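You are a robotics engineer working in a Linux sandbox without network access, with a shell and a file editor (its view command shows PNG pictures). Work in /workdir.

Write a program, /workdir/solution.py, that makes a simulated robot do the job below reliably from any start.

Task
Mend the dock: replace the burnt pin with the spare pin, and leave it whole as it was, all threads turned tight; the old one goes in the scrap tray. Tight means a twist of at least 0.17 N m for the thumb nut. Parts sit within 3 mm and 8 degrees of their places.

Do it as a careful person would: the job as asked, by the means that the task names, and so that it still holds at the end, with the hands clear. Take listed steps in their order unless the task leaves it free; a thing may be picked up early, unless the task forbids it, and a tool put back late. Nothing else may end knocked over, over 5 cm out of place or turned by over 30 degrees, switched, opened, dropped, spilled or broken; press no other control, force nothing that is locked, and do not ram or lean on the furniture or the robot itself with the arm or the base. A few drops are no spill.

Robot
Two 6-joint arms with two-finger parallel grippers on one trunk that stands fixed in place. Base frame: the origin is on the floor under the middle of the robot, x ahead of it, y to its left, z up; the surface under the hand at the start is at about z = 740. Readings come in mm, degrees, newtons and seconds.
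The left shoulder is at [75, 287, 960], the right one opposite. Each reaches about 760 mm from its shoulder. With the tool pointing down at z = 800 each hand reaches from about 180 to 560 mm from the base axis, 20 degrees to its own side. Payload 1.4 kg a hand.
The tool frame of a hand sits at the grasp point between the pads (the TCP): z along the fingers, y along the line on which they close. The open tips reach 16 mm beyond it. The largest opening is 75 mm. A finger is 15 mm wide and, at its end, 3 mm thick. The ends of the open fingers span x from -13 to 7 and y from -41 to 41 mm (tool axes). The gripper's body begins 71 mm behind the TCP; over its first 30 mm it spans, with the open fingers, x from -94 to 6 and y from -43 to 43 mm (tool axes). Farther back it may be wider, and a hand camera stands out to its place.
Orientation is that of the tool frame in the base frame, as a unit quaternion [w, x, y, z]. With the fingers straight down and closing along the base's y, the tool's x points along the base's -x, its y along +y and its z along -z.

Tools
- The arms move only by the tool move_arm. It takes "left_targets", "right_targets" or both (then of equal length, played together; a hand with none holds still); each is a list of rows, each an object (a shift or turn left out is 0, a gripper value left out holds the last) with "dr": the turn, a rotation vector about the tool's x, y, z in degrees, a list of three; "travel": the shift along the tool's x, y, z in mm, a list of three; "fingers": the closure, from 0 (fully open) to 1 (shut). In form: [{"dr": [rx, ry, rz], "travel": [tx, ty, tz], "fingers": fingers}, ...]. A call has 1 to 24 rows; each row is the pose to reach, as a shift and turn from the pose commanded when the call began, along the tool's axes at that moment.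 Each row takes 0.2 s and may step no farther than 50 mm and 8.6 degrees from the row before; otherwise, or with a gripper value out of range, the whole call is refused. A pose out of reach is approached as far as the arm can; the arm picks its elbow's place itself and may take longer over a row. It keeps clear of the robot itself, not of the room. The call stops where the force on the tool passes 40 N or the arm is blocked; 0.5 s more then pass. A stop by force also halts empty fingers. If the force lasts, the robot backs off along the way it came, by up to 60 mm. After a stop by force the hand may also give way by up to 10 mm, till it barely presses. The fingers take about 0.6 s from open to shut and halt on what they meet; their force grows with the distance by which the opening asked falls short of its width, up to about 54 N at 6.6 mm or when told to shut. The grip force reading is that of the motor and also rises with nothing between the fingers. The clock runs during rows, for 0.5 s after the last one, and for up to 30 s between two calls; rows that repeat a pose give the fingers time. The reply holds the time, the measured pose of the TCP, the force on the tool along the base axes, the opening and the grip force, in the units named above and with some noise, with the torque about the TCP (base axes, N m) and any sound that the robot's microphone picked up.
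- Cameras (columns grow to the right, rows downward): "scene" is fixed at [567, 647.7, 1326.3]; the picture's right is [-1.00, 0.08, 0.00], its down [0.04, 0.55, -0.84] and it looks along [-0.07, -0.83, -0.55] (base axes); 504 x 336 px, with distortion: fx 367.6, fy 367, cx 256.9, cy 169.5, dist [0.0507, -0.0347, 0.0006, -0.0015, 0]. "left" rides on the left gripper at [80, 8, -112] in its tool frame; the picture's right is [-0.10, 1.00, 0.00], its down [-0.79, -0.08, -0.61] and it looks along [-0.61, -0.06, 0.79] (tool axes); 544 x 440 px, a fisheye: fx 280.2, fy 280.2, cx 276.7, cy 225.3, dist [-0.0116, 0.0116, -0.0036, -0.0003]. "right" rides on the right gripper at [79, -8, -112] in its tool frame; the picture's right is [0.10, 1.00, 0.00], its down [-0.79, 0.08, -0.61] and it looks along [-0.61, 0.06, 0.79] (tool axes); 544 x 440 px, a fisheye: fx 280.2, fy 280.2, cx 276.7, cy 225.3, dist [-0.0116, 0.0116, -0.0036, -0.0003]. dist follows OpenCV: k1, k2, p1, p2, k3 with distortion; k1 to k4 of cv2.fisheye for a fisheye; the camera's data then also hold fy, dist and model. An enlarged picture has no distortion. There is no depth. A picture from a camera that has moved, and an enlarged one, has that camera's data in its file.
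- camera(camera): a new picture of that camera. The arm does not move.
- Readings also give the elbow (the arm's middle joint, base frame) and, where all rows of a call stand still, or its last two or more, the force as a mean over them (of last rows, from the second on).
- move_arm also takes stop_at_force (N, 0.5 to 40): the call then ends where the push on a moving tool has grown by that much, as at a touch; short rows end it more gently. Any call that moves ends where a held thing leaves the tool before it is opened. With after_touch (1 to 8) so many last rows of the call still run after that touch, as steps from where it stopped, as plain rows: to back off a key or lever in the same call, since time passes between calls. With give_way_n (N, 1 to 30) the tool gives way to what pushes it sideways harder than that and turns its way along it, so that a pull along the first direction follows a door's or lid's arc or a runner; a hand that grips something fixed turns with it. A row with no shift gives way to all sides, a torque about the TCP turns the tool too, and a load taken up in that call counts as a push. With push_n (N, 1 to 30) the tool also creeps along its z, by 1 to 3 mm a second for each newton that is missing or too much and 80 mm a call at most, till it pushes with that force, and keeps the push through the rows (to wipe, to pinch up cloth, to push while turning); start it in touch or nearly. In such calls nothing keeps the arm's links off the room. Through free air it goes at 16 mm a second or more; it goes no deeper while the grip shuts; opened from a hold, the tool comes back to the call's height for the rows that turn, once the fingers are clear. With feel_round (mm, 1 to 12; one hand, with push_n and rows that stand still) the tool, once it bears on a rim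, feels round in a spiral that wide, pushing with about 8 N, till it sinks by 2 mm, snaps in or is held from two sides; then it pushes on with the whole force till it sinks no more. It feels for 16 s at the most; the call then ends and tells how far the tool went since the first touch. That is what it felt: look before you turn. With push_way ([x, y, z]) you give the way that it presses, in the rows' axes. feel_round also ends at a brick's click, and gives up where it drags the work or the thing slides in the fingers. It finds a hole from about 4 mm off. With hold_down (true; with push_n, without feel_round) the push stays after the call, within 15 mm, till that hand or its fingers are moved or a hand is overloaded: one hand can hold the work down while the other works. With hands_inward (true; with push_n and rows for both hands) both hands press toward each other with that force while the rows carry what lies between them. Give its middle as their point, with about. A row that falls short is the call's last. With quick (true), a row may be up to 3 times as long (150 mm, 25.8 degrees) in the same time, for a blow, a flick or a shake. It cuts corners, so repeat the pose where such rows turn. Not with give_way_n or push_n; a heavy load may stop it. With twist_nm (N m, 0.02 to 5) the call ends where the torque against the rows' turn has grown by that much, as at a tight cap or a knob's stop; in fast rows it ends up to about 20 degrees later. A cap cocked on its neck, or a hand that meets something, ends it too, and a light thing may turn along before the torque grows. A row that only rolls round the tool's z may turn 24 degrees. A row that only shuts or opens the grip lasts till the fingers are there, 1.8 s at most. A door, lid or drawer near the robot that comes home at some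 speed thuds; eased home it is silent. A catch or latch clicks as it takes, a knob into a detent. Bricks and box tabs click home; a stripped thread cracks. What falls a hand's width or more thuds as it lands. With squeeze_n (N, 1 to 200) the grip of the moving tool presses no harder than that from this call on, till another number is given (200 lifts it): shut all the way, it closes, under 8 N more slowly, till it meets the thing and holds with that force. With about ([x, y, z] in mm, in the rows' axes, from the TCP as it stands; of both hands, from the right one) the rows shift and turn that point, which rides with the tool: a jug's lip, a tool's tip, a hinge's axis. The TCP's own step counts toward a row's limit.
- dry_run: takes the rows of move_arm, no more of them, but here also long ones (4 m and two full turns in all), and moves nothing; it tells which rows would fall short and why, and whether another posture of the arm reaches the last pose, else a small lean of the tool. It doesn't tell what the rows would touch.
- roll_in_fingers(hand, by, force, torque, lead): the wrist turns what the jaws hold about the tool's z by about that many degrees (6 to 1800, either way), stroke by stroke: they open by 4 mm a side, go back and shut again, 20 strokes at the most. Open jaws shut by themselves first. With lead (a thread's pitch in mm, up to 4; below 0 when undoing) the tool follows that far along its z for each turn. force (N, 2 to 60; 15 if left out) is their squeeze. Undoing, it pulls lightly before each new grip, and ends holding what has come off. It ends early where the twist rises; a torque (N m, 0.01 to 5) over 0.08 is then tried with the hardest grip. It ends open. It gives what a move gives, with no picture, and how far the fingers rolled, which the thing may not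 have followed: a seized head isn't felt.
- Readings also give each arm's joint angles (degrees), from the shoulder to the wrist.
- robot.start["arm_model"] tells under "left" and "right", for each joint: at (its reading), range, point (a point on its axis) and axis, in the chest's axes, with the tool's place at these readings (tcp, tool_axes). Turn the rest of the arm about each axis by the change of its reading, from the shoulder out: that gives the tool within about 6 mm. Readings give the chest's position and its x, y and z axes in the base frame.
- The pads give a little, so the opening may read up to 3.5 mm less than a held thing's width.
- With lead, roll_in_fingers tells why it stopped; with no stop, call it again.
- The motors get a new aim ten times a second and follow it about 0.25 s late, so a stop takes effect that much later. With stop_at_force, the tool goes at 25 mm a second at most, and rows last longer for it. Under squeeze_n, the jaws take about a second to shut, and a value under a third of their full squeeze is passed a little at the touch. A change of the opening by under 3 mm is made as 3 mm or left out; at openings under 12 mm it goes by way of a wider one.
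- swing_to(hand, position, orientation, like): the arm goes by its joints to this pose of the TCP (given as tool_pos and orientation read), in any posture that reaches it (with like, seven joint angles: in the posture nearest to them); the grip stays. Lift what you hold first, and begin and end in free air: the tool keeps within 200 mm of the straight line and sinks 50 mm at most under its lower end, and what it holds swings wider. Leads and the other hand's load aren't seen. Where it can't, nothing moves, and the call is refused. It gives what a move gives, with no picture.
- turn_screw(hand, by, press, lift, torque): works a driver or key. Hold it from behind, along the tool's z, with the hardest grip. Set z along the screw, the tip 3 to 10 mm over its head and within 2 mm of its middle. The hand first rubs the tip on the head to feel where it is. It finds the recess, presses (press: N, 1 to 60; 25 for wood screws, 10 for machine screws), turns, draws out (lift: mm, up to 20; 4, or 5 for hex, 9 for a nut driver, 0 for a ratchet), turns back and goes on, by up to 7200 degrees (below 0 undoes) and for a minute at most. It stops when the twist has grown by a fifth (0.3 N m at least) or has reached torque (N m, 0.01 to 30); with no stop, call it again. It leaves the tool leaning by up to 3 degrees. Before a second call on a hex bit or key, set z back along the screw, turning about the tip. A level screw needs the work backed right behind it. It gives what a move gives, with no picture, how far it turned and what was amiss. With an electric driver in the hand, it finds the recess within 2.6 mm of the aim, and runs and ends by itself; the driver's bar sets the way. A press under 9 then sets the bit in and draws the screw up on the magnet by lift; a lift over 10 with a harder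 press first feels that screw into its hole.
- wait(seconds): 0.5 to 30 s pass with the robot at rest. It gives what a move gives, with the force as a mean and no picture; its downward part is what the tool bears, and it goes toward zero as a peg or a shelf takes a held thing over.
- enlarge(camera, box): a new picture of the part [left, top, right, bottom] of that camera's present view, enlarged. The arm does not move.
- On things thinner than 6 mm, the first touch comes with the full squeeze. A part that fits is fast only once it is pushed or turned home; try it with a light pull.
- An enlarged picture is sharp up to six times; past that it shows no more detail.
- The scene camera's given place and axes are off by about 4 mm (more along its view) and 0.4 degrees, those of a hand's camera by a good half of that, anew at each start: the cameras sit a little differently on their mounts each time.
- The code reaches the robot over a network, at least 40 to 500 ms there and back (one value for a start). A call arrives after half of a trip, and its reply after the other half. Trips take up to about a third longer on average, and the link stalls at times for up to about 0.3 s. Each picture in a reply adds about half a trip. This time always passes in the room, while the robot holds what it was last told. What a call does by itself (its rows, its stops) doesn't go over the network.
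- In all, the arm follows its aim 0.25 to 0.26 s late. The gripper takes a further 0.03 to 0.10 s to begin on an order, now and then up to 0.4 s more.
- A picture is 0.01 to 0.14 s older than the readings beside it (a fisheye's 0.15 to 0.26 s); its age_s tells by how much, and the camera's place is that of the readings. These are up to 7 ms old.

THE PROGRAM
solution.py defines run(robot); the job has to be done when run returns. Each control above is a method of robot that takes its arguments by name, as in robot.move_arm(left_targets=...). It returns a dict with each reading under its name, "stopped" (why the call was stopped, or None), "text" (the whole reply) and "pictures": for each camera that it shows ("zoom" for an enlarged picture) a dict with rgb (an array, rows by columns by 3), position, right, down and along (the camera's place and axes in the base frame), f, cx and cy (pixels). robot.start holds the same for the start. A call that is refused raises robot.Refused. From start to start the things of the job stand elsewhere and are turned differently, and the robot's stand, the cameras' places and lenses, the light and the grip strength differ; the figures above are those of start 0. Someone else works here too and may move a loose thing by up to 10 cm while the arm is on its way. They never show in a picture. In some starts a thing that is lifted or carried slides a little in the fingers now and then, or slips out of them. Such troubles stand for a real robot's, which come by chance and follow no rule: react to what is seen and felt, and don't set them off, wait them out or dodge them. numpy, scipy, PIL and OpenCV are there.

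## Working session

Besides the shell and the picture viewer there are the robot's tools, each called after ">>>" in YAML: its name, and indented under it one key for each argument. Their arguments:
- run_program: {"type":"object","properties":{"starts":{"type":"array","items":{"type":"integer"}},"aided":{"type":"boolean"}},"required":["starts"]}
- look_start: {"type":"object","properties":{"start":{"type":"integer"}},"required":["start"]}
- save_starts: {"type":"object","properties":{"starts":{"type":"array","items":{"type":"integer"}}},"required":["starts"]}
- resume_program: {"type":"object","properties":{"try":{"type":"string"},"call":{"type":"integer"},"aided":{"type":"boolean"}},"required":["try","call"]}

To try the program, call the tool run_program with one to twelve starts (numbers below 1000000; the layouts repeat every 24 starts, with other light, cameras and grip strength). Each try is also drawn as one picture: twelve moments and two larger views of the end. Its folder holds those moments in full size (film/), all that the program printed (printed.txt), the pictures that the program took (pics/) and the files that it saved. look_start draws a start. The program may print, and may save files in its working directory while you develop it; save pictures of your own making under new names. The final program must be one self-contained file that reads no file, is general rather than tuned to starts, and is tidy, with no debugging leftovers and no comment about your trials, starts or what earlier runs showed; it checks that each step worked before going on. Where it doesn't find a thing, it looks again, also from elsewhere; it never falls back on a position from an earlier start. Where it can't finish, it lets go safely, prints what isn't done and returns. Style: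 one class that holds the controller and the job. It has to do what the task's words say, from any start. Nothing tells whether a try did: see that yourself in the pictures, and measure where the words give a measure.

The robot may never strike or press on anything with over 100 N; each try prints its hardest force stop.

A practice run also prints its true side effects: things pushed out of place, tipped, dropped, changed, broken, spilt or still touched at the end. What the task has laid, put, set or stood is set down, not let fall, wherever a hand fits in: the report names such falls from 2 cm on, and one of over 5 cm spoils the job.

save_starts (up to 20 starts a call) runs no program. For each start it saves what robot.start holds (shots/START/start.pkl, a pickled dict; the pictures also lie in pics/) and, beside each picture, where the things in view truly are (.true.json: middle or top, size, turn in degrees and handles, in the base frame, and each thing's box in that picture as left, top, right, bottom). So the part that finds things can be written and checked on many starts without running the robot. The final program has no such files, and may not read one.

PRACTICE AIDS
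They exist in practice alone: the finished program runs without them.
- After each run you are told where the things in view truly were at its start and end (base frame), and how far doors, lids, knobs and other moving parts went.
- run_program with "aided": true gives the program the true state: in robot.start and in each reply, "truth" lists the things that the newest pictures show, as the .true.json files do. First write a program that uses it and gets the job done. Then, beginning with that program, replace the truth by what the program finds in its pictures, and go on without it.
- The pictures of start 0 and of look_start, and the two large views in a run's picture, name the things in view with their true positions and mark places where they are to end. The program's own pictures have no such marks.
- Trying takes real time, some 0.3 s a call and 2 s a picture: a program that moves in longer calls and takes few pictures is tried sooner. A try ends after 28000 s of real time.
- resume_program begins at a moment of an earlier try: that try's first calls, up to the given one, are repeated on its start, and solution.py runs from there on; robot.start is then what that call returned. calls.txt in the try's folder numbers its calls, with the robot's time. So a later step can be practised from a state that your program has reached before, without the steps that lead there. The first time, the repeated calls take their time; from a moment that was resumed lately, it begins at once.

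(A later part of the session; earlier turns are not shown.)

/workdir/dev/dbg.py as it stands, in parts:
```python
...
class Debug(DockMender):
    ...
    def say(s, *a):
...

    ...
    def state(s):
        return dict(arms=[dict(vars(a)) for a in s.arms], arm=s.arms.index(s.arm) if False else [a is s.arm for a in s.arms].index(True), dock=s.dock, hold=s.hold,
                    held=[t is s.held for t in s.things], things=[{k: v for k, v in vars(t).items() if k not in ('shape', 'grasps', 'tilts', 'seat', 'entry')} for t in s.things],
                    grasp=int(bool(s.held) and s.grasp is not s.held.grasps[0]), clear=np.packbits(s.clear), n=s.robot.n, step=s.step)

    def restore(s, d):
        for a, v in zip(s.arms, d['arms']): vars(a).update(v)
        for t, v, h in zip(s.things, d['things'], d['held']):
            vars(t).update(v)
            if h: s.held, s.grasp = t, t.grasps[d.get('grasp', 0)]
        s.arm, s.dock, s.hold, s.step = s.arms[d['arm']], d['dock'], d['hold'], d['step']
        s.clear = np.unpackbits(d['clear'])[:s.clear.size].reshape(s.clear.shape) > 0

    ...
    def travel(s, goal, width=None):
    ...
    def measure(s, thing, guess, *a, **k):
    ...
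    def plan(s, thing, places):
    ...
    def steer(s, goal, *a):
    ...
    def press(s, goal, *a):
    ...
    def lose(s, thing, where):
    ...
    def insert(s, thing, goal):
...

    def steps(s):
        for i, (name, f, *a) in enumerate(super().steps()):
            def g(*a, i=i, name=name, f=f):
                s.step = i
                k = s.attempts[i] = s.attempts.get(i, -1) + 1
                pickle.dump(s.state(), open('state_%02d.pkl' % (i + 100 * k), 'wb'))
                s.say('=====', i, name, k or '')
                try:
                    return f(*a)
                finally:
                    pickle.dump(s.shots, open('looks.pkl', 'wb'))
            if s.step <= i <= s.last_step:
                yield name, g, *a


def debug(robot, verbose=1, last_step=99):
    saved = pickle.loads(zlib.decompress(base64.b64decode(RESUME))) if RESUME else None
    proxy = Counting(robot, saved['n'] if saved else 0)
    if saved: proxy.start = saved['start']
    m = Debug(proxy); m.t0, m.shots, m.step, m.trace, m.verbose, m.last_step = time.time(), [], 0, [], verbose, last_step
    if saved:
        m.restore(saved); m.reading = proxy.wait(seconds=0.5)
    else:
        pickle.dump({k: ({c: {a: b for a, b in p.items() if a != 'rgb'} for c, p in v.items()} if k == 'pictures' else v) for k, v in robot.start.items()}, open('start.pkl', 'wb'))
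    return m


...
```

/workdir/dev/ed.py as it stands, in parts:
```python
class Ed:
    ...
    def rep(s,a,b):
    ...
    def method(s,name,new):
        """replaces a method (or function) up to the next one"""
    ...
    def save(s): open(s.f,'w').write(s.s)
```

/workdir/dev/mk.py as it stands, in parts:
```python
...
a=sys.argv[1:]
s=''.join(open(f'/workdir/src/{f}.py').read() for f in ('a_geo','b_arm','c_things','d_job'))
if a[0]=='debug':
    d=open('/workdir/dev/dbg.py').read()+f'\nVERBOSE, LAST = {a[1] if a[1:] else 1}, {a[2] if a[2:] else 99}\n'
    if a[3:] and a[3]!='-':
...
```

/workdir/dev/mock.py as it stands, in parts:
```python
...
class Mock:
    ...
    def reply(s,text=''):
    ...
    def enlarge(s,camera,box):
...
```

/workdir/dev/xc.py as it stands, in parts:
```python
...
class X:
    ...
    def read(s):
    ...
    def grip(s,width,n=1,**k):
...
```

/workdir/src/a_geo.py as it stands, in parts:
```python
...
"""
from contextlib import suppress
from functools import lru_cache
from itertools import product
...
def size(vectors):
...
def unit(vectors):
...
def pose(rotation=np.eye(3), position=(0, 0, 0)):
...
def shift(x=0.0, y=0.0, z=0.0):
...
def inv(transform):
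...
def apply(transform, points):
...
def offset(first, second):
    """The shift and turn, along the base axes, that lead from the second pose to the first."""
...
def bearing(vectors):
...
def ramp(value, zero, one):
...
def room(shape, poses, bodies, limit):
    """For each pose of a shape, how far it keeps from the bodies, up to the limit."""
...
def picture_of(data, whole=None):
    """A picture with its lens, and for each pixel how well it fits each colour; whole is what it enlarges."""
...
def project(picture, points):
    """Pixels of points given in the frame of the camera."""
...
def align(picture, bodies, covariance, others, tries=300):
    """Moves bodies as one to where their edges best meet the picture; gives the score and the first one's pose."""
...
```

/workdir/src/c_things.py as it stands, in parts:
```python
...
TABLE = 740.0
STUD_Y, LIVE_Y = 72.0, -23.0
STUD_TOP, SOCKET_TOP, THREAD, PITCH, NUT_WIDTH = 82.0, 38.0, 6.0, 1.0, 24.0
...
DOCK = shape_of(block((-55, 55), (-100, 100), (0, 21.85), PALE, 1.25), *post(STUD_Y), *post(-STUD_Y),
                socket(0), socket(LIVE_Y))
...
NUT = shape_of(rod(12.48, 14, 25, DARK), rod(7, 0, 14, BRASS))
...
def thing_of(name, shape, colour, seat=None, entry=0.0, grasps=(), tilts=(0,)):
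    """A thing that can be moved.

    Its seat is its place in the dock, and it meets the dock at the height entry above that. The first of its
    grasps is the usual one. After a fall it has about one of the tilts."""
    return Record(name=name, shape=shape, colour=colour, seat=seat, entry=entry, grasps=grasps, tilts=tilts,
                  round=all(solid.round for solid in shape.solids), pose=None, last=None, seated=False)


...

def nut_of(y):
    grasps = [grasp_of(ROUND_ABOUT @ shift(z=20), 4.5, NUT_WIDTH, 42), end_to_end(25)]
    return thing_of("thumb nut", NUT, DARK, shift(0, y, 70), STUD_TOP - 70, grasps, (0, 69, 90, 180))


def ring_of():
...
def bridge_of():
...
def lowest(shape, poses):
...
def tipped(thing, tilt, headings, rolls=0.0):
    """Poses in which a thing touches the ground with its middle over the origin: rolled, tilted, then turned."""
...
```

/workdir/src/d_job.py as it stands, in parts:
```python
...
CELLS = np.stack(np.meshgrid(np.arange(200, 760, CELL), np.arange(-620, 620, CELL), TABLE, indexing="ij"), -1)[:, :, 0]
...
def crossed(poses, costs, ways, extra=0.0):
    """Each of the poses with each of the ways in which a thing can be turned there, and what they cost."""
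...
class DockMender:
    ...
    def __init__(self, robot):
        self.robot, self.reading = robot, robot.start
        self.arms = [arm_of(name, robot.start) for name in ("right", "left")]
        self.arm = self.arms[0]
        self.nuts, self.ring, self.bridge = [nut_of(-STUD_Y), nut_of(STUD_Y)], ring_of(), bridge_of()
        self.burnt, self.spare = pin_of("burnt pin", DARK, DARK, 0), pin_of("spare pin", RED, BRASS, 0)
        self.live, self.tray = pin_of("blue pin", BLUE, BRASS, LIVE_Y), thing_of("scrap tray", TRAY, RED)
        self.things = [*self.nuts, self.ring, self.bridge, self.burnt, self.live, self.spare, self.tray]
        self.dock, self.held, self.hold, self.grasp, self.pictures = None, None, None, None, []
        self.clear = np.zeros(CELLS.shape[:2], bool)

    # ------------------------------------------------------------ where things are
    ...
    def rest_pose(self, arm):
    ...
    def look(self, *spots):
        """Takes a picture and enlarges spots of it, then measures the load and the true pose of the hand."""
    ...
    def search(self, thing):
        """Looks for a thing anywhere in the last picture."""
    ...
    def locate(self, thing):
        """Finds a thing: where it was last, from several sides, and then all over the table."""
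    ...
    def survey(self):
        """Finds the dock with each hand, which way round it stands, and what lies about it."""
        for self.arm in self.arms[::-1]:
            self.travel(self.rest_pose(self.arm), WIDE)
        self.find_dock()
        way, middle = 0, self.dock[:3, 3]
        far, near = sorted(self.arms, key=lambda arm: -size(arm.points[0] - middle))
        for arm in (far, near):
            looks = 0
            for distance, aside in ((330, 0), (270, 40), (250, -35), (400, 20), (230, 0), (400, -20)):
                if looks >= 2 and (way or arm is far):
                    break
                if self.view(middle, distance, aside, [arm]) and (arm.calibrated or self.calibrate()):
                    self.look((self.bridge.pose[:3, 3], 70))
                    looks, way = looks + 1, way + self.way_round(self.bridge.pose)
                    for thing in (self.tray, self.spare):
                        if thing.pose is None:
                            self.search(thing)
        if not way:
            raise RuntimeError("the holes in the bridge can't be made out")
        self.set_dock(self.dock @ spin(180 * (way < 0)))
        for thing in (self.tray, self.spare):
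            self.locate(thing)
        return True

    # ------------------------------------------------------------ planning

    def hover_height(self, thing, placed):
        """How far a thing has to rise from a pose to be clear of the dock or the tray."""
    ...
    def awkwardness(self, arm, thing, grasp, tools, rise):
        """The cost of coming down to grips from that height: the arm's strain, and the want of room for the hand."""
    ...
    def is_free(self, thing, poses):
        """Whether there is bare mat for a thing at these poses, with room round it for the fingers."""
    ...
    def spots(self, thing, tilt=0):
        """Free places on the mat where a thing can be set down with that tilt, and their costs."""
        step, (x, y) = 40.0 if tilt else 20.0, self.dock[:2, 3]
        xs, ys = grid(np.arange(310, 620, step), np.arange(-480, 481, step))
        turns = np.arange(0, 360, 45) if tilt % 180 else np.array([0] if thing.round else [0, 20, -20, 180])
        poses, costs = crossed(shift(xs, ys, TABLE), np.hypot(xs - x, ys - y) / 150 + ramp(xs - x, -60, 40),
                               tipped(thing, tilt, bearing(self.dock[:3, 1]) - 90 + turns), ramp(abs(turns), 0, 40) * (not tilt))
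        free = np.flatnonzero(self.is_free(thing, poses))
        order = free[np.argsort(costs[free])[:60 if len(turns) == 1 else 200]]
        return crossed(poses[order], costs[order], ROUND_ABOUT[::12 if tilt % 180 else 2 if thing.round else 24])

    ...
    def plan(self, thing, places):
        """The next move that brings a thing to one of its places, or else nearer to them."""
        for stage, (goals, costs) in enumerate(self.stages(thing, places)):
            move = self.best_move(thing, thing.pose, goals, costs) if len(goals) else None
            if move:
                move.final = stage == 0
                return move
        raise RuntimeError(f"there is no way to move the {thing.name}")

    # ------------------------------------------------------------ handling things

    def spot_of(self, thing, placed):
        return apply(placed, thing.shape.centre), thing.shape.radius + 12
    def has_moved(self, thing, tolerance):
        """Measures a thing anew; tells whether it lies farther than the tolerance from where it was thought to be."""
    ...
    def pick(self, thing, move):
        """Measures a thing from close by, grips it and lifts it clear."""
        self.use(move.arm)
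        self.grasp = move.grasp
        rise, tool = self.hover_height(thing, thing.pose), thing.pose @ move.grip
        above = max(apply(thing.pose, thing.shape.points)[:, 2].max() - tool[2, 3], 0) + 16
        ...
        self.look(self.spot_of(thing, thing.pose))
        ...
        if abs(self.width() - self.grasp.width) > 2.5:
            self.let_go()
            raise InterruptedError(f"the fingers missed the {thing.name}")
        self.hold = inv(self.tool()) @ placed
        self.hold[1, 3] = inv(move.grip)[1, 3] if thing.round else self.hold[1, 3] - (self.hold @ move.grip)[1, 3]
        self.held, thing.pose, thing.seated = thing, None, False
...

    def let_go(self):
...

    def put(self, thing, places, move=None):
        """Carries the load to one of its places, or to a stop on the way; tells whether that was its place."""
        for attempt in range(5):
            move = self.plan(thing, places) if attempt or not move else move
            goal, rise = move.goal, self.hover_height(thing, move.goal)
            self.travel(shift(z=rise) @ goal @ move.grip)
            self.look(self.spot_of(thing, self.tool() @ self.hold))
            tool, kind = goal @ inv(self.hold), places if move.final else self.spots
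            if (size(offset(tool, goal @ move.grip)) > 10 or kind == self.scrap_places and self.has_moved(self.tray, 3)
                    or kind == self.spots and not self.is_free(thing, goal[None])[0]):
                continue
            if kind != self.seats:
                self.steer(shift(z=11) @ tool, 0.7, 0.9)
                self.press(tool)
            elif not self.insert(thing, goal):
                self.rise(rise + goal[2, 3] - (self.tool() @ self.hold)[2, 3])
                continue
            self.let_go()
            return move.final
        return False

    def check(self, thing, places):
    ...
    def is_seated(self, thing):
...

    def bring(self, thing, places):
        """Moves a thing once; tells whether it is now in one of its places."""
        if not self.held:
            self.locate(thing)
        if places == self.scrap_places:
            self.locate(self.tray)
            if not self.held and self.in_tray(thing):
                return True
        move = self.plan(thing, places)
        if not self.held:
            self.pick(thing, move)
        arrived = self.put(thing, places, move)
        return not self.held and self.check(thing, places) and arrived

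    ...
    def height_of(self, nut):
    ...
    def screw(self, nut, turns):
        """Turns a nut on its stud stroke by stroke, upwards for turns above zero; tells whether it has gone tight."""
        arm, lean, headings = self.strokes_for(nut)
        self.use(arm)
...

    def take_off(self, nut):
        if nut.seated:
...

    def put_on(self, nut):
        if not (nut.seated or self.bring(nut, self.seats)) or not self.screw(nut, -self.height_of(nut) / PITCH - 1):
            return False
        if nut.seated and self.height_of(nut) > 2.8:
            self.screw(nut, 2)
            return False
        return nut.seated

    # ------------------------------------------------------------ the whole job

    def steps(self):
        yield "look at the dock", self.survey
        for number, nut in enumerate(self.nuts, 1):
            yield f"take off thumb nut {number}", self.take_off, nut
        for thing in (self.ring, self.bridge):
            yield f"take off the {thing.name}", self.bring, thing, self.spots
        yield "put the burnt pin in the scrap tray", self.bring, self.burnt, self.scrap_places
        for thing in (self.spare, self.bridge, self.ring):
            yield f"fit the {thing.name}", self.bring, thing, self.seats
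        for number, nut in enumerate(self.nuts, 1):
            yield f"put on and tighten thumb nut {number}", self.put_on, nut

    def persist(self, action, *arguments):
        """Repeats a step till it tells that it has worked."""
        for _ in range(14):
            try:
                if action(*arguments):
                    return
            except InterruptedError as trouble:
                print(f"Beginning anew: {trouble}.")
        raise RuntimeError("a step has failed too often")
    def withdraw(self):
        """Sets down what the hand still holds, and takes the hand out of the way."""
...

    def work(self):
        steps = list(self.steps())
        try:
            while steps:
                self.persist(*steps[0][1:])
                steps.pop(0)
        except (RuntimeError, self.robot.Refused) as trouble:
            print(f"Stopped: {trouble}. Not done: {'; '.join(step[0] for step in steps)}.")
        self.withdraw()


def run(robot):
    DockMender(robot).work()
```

```bash
cd /workdir/dev; export OMP_NUM_THREADS=1
python3 - <<'E'
from ed import Ed
e=Ed('c_things')
e.rep("""pose=None, last=None, seated=False)""","""pose=None, last=None,
                  seated=False, tight=False, trapped=False)""")
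e.rep('''def nut_of(y):''','''def nut_of(name, y):''')
e.rep('''thing_of("thumb nut", NUT''','''thing_of(name, NUT''')
e.save()
e=Ed('d_job')
e.rep("""        self.nuts, self.ring, self.bridge = [nut_of(-STUD_Y), nut_of(STUD_Y)], ring_of(), bridge_of()
""","""        self.nuts = [nut_of("first thumb nut", -STUD_Y), nut_of("second thumb nut", STUD_Y)]
        self.ring, self.bridge = ring_of(), bridge_of()
""")
e.rep("""        self.clear = np.zeros(CELLS.shape[:2], bool)
""","""        self.clear, self.surveyed = np.zeros(CELLS.shape[:2], bool), False
""")
e.rep("""            self.locate(thing)
        return True

    # ------------------------------------------------------------ planning""","""            self.locate(thing)
        self.surveyed = True

    # ------------------------------------------------------------ planning""")
e.rep("""                return move
        raise RuntimeError(f"there is no way to move the {thing.name}")
""","""                return move
        if thing.shape is not NUT or thing.seated or thing.trapped or self.held or not self.bridge.seated:
            raise RuntimeError(f"there is no way to move the {thing.name}")
        thing.trapped = True
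        raise InterruptedError(f"the {thing.name} can't be reached while the bridge is on")
""")
e.method('put','''
    def put(self, thing, places, move=None):
        """Carries the load to one of its places or to a stop on the way; failing that, it lays it aside."""
        for attempt, places in enumerate([places] * 4 + [self.spots] * 3):
            move = self.plan(thing, places) if attempt or not move else move
            goal, rise, kind = move.goal, self.hover_height(thing, move.goal), places if move.final else self.spots
            self.travel(shift(z=rise) @ goal @ move.grip)
            self.look(self.spot_of(thing, self.tool() @ self.hold))
            tool = goal @ inv(self.hold)
            if (size(offset(tool, goal @ move.grip)) > 10 or kind == self.scrap_places and self.has_moved(self.tray, 3)
                    or kind == self.spots and not self.is_free(thing, goal[None])[0]):
                continue
            if kind != self.seats:
                self.steer(shift(z=11) @ tool, 0.7, 0.9)
                self.press(tool)
            elif not self.insert(thing, goal):
                self.rise(rise + goal[2, 3] - (self.tool() @ self.hold)[2, 3])
                continue
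            return self.let_go()
        raise InterruptedError(f"the {thing.name} can't be put down")
''')
e.method('check','''
    def check(self, thing):
        """Measures where a thing that was let go has come to rest."""
        believed = thing.pose
        self.look(self.spot_of(thing, believed))
        found = self.measure(thing, believed, 3.0, 3.0, 3.0)
        thing.pose = found.pose
        if not found.good:
            self.lose(thing, believed)
            if not self.search(thing):
                self.locate(thing)
        thing.seated = self.is_seated(thing)
''')
e.method('in_tray','''
    def is_aside(self, thing):
        return thing.pose is not None and room(thing.shape, thing.pose[None], [(DOCK, self.dock)], 12)[0] > 10

    def in_tray(self, thing):
        if thing.pose is None or self.tray.pose is None:
            return False
        return (np.abs(apply(inv(self.tray.pose) @ thing.pose, thing.shape.centre)) < (42, 52, 35)).all()
''')
e.method('bring','''
    def bring(self, thing, places):
        """Makes one move towards the places of a thing; what is lost is first looked for."""
        if places == self.scrap_places:
            self.locate(self.tray)
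        if thing.pose is None and not self.held:
            return self.locate(thing)
        move = self.plan(thing, places)
        if not self.held:
            self.pick(thing, move)
        self.put(thing, places, move)
        self.check(thing)
''')
e.rep("""        self.let_go()
        self.check(nut, self.seats)
        return tight
""","""        self.let_go()
        self.check(nut)
        nut.tight = tight and nut.seated
""")
e.rep('''upwards for turns above zero; tells whether it has gone tight."""''','''upwards for turns above zero, and notes whether it is tight."""''')
e.method('take_off','''
    def take_off(self, thing):
        if thing.shape is NUT and thing.seated:
            self.screw(thing, max(THREAD - self.height_of(thing), 0.5) / PITCH + 0.3)
        self.bring(thing, self.spots)
''')
e.method('put_on','''
    def put_on(self, nut):
        """Sets a nut on its stud or screws it down; one that binds too high up is backed off again."""
        if not nut.seated:
            return self.bring(nut, self.seats)
        self.screw(nut, -self.height_of(nut) / PITCH - 1)
        if nut.tight and self.height_of(nut) > 2.8:
            self.screw(nut, 2)
''')
e.method('steps','''
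    def steps(self):
        """The steps that are left, judged by where things were last seen."""
        if not self.surveyed:
            yield "find the dock and its parts", self.survey
        for nut in self.nuts:
            nut.trapped = nut.trapped and (self.bridge.seated or not self.is_aside(nut))
        if not self.spare.seated or any(nut.trapped for nut in self.nuts):
            for thing in sorted((*self.nuts, self.ring, self.bridge), key=lambda thing: thing.trapped):
                if not self.is_aside(thing):
                    yield f"take off the {thing.name}", self.take_off, thing
        if not self.in_tray(self.burnt):
            yield "put the burnt pin in the scrap tray", self.bring, self.burnt, self.scrap_places
        for thing in (self.spare, self.bridge, self.ring):
            if not (thing.seated and self.spare.seated):
                yield f"fit the {thing.name}", self.bring, thing, self.seats
        for nut in self.nuts:
            if not nut.tight:
                yield f"put on and tighten the {nut.name}", self.put_on, nut
''')
e.method('persist','')
e.method('work','''
    def work(self):
        tries = Counter()
        try:
            while step := next(self.steps(), None):
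                name, action, *arguments = step
                tries[name] += 1
                if tries[name] > 20:
                    raise RuntimeError(f"all tries to {name} have failed")
                try:
                    action(*arguments)
                except (InterruptedError, self.robot.Refused) as trouble:
                    print(f"Beginning anew: {trouble}.")
        except RuntimeError as trouble:
            print(f"Stopped: {trouble}. Not done: {'; '.join(step[0] for step in self.steps())}.")
        finally:
            self.withdraw()
''')
e.save()
e=Ed('a_geo'); e.rep("from contextlib import suppress\n","from collections import Counter\nfrom contextlib import suppress\n"); e.save()

s=open('dbg.py').read()
i=s.index("    def steps(s):"); j=s.index("def debug(robot")
s=s[:i]+'''    def steps(s):
        for name, f, *a in super().steps():
            def g(*a, name=name, f=f):
                pickle.dump(s.state(), open('state_%02d.pkl' % s.robot.n, 'wb'))
                s.say('=====', name)
                s.step = name
                try:
                    return f(*a)
                finally:
                    pickle.dump(s.shots, open('looks.pkl', 'wb'))
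            if str(s.last_step) in name: return
            yield name, g, *a


'''+s[j:]
s=s.replace("if k not in ('shape', 'grasps', 'tilts', 'seat', 'entry')","if k not in ('shape', 'grasps', 'tilts', 'seat', 'entry', 'colour', 'name')").replace("n=s.robot.n, step=s.step)","n=s.robot.n, step=s.step, surveyed=s.surveyed)")
s=s.replace("            vars(t).update(v)\n","            vars(t).update({k: x for k, x in v.items() if k not in ('colour', 'name')})\n").replace("        s.clear = np.unpackbits","        s.surveyed = d.get('surveyed', True)\n        s.clear = np.unpackbits")
open('dbg.py','w').write(s)
s=open('mk.py').read().replace("{a[2] if a[2:] else 99}","{repr(a[2]) if a[2:] else 99}"); open('mk.py','w').write(s)
E
cat ../src/*.py | awk 'length>120' | wc -l; cat ../src/*.py | awk 'length>120'
```

```text
11
    return good if picture.fisheye is None else good & (size(pixels - picture.centre) < 1.07 * picture.focal[0] - margin)
    along, across = (project(picture, apply(placed, edges.points + 0.01 * way)) - at for way in (edges.along, edges.across))
    start = align(pictures[0], [(shape, guess)] + [(rider, guess @ local) for rider, local in riders], covariance, others)[1]
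    return pose(Rotation.from_quat(np.roll(reading[name + "_orientation"], -1)).as_matrix(), reading[name + "_tool_pos"])
    """A way to grip. Each site is a frame whose y is a line on which the fingers close, with their tips lower by sink."""
            self.pictures.append(picture_of(self.robot.enlarge(camera=self.arm.name, box=box)["pictures"]["zoom"], whole))
        poses = shift(z=TABLE + levels) @ tipped(thing, tilt, headings, 0 if thing.round else np.arange(0, 180, 20))[:, None]
                total = first[grip[batch]] + costs[goal[batch]] + self.awkwardness(arm, thing, grasp, tools[batch], rise)
                               tipped(thing, tilt, bearing(self.dock[:3, 1]) - 90 + turns), ramp(abs(turns), 0, 40) * (not tilt))
                options.append((len(run) / (1 + lean / 40) / (1 + 0.15 * (arm is not self.arm)), arm, lean, headings[run]))
                self.press(shift(z=TABLE - apply(self.tool() @ self.hold, thing.shape.points)[:, 2].min()) @ self.tool())
```

```bash
cd /workdir/dev; export OMP_NUM_THREADS=1
python3 - <<'E'
from ed import Ed
e=Ed('a_geo')
e.rep("""    return good if picture.fisheye is None else good & (size(pixels - picture.centre) < 1.07 * picture.focal[0] - margin)
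""","""    if picture.fisheye is None:
        return good
    return good & (size(pixels - picture.centre) < 1.07 * picture.focal[0] - margin)
""")
e.rep("""    along, across = (project(picture, apply(placed, edges.points + 0.01 * way)) - at for way in (edges.along, edges.across))
    along = unit(along)
""","""    along, across = (unit(project(picture, apply(placed, edges.points + 0.01 * way)) - at)
                     for way in (edges.along, edges.across))
""")
e.rep("""    start = align(pictures[0], [(shape, guess)] + [(rider, guess @ local) for rider, local in riders], covariance, others)[1]
""","""    bodies = [(shape, guess)] + [(rider, guess @ local) for rider, local in riders]
    start = align(pictures[0], bodies, covariance, others)[1]
""")
e.save()
e=Ed('b_arm')
e.rep("""    return pose(Rotation.from_quat(np.roll(reading[name + "_orientation"], -1)).as_matrix(), reading[name + "_tool_pos"])
""","""    rotation = Rotation.from_quat(np.roll(reading[name + "_orientation"], -1))
    return pose(rotation.as_matrix(), reading[name + "_tool_pos"])
""")
e.save()
e=Ed('c_things')
e.rep('''"""A way to grip. Each site is a frame whose y is a line on which the fingers close, with their tips lower by sink."""''','''"""A way to grip. The fingers close along the y of one of the sites, with their tips lower by sink."""''')
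e.save()
e=Ed('d_job')
e.rep("""            self.pictures.append(picture_of(self.robot.enlarge(camera=self.arm.name, box=box)["pictures"]["zoom"], whole))
""","""            reply = self.robot.enlarge(camera=self.arm.name, box=box)
            self.pictures.append(picture_of(reply["pictures"]["zoom"], whole))
""")
e.rep("""        poses = shift(z=TABLE + levels) @ tipped(thing, tilt, headings, 0 if thing.round else np.arange(0, 180, 20))[:, None]
""","""        rolls = 0 if thing.round else np.arange(0, 180, 20)
        poses = shift(z=TABLE + levels) @ tipped(thing, tilt, headings, rolls)[:, None]
""")
e.rep("""                total = first[grip[batch]] + costs[goal[batch]] + self.awkwardness(arm, thing, grasp, tools[batch], rise)
""","""                second = self.awkwardness(arm, thing, grasp, tools[batch], rise)
                total = first[grip[batch]] + second + costs[goal[batch]]
""")
e.rep("""        poses, costs = crossed(shift(xs, ys, TABLE), np.hypot(xs - x, ys - y) / 150 + ramp(xs - x, -60, 40),
                               tipped(thing, tilt, bearing(self.dock[:3, 1]) - 90 + turns), ramp(abs(turns), 0, 40) * (not tilt))
""","""        ways = tipped(thing, tilt, bearing(self.dock[:3, 1]) - 90 + turns)
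        poses, costs = crossed(shift(xs, ys, TABLE), np.hypot(xs - x, ys - y) / 150 + ramp(xs - x, -60, 40),
                               ways, ramp(abs(turns), 0, 40) * (not tilt))
""")
e.rep("""                options.append((len(run) / (1 + lean / 40) / (1 + 0.15 * (arm is not self.arm)), arm, lean, headings[run]))
""","""                worth = len(run) / (1 + lean / 40) / (1 + 0.15 * (arm is not self.arm))
                options.append((worth, arm, lean, headings[run]))
""")
e.rep("""        if thing.shape is not NUT or thing.seated or thing.trapped or self.held or not self.bridge.seated:
            raise RuntimeError(f"there is no way to move the {thing.name}")
        thing.trapped = True
        raise InterruptedError(f"the {thing.name} can't be reached while the bridge is on")
""","""        fallen = thing.shape is NUT and not (self.held or thing.seated or self.is_aside(thing))
        if fallen and self.bridge.seated and not thing.trapped:
            thing.trapped = True
            raise InterruptedError(f"the {thing.name} can't be reached while the bridge is on")
        raise RuntimeError(f"there is no way to move the {thing.name}")
""")
e.rep("nut.trapped = nut.trapped and (self.bridge.seated or not self.is_aside(nut))","nut.trapped = nut.trapped and not self.is_aside(nut)")
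e.method('withdraw','''
    def attempt(self, action, *arguments):
        """Tries a step once. It is not given up while a load keeps the hands from being used freely."""
        try:
            action(*arguments)
        except (InterruptedError, self.robot.Refused) as trouble:
            print(f"Beginning anew: {trouble}.")
        except RuntimeError:
            if not self.held:
                raise
            self.unload()

    def unload(self):
        """Lays aside what the hand holds, or else sets it down where it is."""
        with suppress(RuntimeError, InterruptedError, self.robot.Refused):
            if self.held:
                self.put(self.held, self.spots)
        with suppress(InterruptedError, self.robot.Refused):
            if self.held:
                self.press(shift(z=TABLE - lowest(self.held.shape, self.tool() @ self.hold)) @ self.tool())
                self.let_go()

    def withdraw(self):
        self.unload()
        with suppress(InterruptedError, self.robot.Refused):
            self.rise(20)
            self.travel(self.rest_pose(self.arm))
''')
e.method('work','''
    def work(self):
        tries = Counter()
        try:
            while step := next(self.steps(), None):
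                tries[step[0]] += 1
                if tries[step[0]] > 20:
                    raise RuntimeError(f"all tries to {step[0]} have failed")
                self.attempt(*step[1:])
        except RuntimeError as trouble:
            print(f"Stopped: {trouble}. Not done: {'; '.join(step[0] for step in self.steps())}.")
        finally:
            self.withdraw()
''')
e.save()
E
cat ../src/*.py | awk 'length>120' | wc -l
(python3 mock.py 550 -250 600 -400 > /tmp/mock1.txt 2>&1 &  python3 mock.py 500 150 400 280 -1 20 > /tmp/mock2.txt 2>&1; wait); for f in /tmp/mock1.txt /tmp/mock2.txt; do grep "=====\|TRUE\|Stopped\|Beginn\|Error\|MOCK\|plan" $f | cut -c1-170; done
```

```text
0
   0     0    0 r ===== find the dock and its parts
  32    44   23 r ===== take off the first thumb nut
  66   118   32 r plan first thumb nut right final cost 0.9 w24 from p[ -3.5 -71.9 108.5] h0 l15 to p[-119.4   21.2   32.5] h0 l15 tilt 0 0.9s
  89   142   38 r ===== take off the second thumb nut
 123   218   48 r plan second thumb nut right final cost 1.0 w24 from p[ -3.4  71.1 108.5] h15 l15 to p[-118.5   79.5   32.5] h30 l15 tilt 0 1.0s
 147   244   56 r ===== take off the ring
 147   244   57 r plan ring right final cost 1.5 w7 from p[-26.9 -42.1  88.1] h-29 l7 to p[-164.3 -180.7   24.1] h-30 l7 tilt 0 1.3s
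 171   271   64 r ===== take off the bridge
 171   271   65 r plan bridge right final cost 2.9 w48 from p[ 0.1 -3.5 73. ] h-269 l15 to p[-94.1 217.5  19. ] h-270 l15 tilt 0 0.9s
MOCK collision -1.1 [455.6 -32.8 755.9]
 195   300   70 r ===== put the burnt pin in the scrap tray
 195   300   72 r plan burnt pin right final cost 3.0 w14 from p[ 0.  -6.9 58.3] h-270 l38 to p[ 54.1 296.5  40.4] h30 l37 tilt 0 1.5s
 219   328   77 r ===== fit the spare pin
 219   328   78 r plan spare pin right final cost 1.4 w14 from p[  46.7 -150.3   35.2] h-9 l22 to p[-0.  -4.8 59. ] h-270 l23 tilt 0 0.8s
 251   360   84 r ===== fit the bridge
 251   360   84 r plan bridge right final cost 1.3 w48 from p[-94.1 217.5  19.1] h-269 l15 to p[-0.  -3.6 73. ] h-270 l15 tilt 0 0.5s
 286   395   91 r ===== fit the ring
 286   395   92 r plan ring right final cost 0.2 w7 from p[-164.2 -180.9   24.7] h-29 l7 to p[-27.  -42.2  88.1] h-30 l7 tilt 0 0.9s
 319   428   98 r ===== put on and tighten the first thumb nut
 319   428   99 r plan first thumb nut right final cost 0.1 w24 from p[-119.4   20.3   32.5] h15 l15 to p[ -3.6 -72.  108.5] h0 l15 tilt 0 0.6s
 349   458  105 r ===== put on and tighten the first thumb nut
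 385   539  110 r ===== put on and tighten the second thumb nut
 385   539  111 r plan second thumb nut right final cost 0.1 w24 from p[-118.9   80.2   32.5] h15 l15 to p[ -3.4  71.1 108.5] h15 l15 tilt 0 0.8s
 415   570  119 r ===== put on and tighten the second thumb nut
  TRUE first thumb nut [ -0. -72.  70.   0.   0.   0.] -0.09291674434589613
  TRUE second thumb nut [ 0.  71.9 70.   0.   0.   0. ] -0.08609974601067906
  TRUE ring [ 0.1 -0.  64.1  0.   0.1 -0. ] 
  TRUE bridge [ 0.1  0.  54.1  0.   0.1 -0. ] 
  TRUE burnt pin [ 60.  299.8   4.   -0.2   0.  -60. ] 
  TRUE blue pin [  0. -23.  22.   0.   0.   0.] 
  TRUE spare pin [ 0.  -0.3 22.   0.3 -0.2 99.5] 
  TRUE scrap tray [ 60. 300.   0.   0.   0.   0.] 
   0     0    0 r ===== find the dock and its parts
  29    38   20 l ===== take off the first thumb nut
  65   113   29 l plan first thumb nut left final cost 0.9 w24 from p[ -0.8 -68.6 108.4] h-55 l15 to p[-108.1  -43.9   32.5] h-10 l15 tilt 0 1.2s
  88   137   36 l ===== take off the second thumb nut
 122   211   45 l plan second thumb nut left final cost 0.9 w24 from p[ -3.1  73.8 108.5] h-10 l15 to p[-106.3   17.6   32.5] h20 l15 tilt 0 1.2s
 145   234   50 l ===== take off the ring
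 145   234   52 l plan ring left final cost 1.5 w7 from p[-45.1 -21.9  88.5] h-40 l15 to p[-222.6 -147.2   24.5] h-40 l15 tilt 0 1.4s
 169   260   58 l ===== take off the bridge
 169   260   58 l plan bridge left final cost 2.7 w48 from p[-0.   3.6 73. ] h-70 l15 to p[ 18.7 232.   19. ] h-70 l15 tilt 0 0.7s
MOCK collision -1.1 [437.8 374.2 756. ]
 192   286   65 l ===== put the burnt pin in the scrap tray
 192   286   66 l plan burnt pin right final cost 5.1 w14 from p[-2.2 -8.3 56.5] h-265 l53 to p[ -53.2 -297.5   38.4] h-15 l53 tilt 0 1.3s
MOCK collision -2.1 [500.5 142.1 796.1]
MOCK collision -2.1 [500.5 142.1 797.2]
MOCK collision -1.7 [500.5 142.1 800.2]
 216   321   72 r ===== fit the spare pin
 216   321   73 r plan spare pin left final cost 1.9 w14 from p[-51.  158.4  35.7] h-6 l7 to p[ 0.   2.3 58.6] h-70 l8 tilt 0 1.4s
 249   357   80 l ===== fit the bridge
 249   357   81 l plan bridge left final cost 1.2 w48 from p[ 18.4 232.1  19.3] h-70 l15 to p[-0.   3.6 73. ] h-70 l15 tilt 0 0.4s
 284   390   89 l ===== fit the ring
 284   390   90 l plan ring left final cost 0.0 w7 from p[-222.7 -147.3   24.8] h-40 l15 to p[-45.1 -21.9  88.5] h-40 l15 tilt 0 1.3s
 317   421   98 l ===== put on and tighten the first thumb nut
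 317   421   99 l plan first thumb nut left final cost 0.1 w24 from p[-107.6  -43.3   32.4] h-25 l15 to p[ -0.9 -68.5 108.5] h-55 l15 tilt 0 1.0s
 347   449  105 l ===== put on and tighten the first thumb nut
 387   533  112 l ===== put on and tighten the second thumb nut
 387   533  113 l plan second thumb nut left final cost 0.2 w24 from p[-106.1   18.4   32.5] h6 l15 to p[ -3.1  73.8 108.5] h-10 l15 tilt 0 1.0s
 417   563  119 l ===== put on and tighten the second thumb nut
  TRUE first thumb nut [  0.  -72.3  70.    0.    0.  -20. ] -0.08940884621827729
  TRUE second thumb nut [  0.1  72.1  70.    0.    0.  -20. ] -0.09265999496551534
  TRUE ring [ 0.1 -0.1 64.  -0.   0.  -0.1] 
  TRUE bridge [ 0.  0. 54.  0. -0. -0.] 
  TRUE burnt pin [ -47.1 -302.3    4.    -0.3    0.1 -110. ] 
  TRUE blue pin [  0. -23.  22.   0.   0.  -0.] 
  TRUE spare pin [  0.1   0.2  22.   -0.   -0.  -83.8] 
  TRUE scrap tray [ -46.2 -302.4    0.     0.     0.   -20. ] 
```

```bash
cd /workdir/dev; python3 mk.py debug 1 99; cp -r ../src /workdir/dev/src_020
```

```text
1817 lines
```

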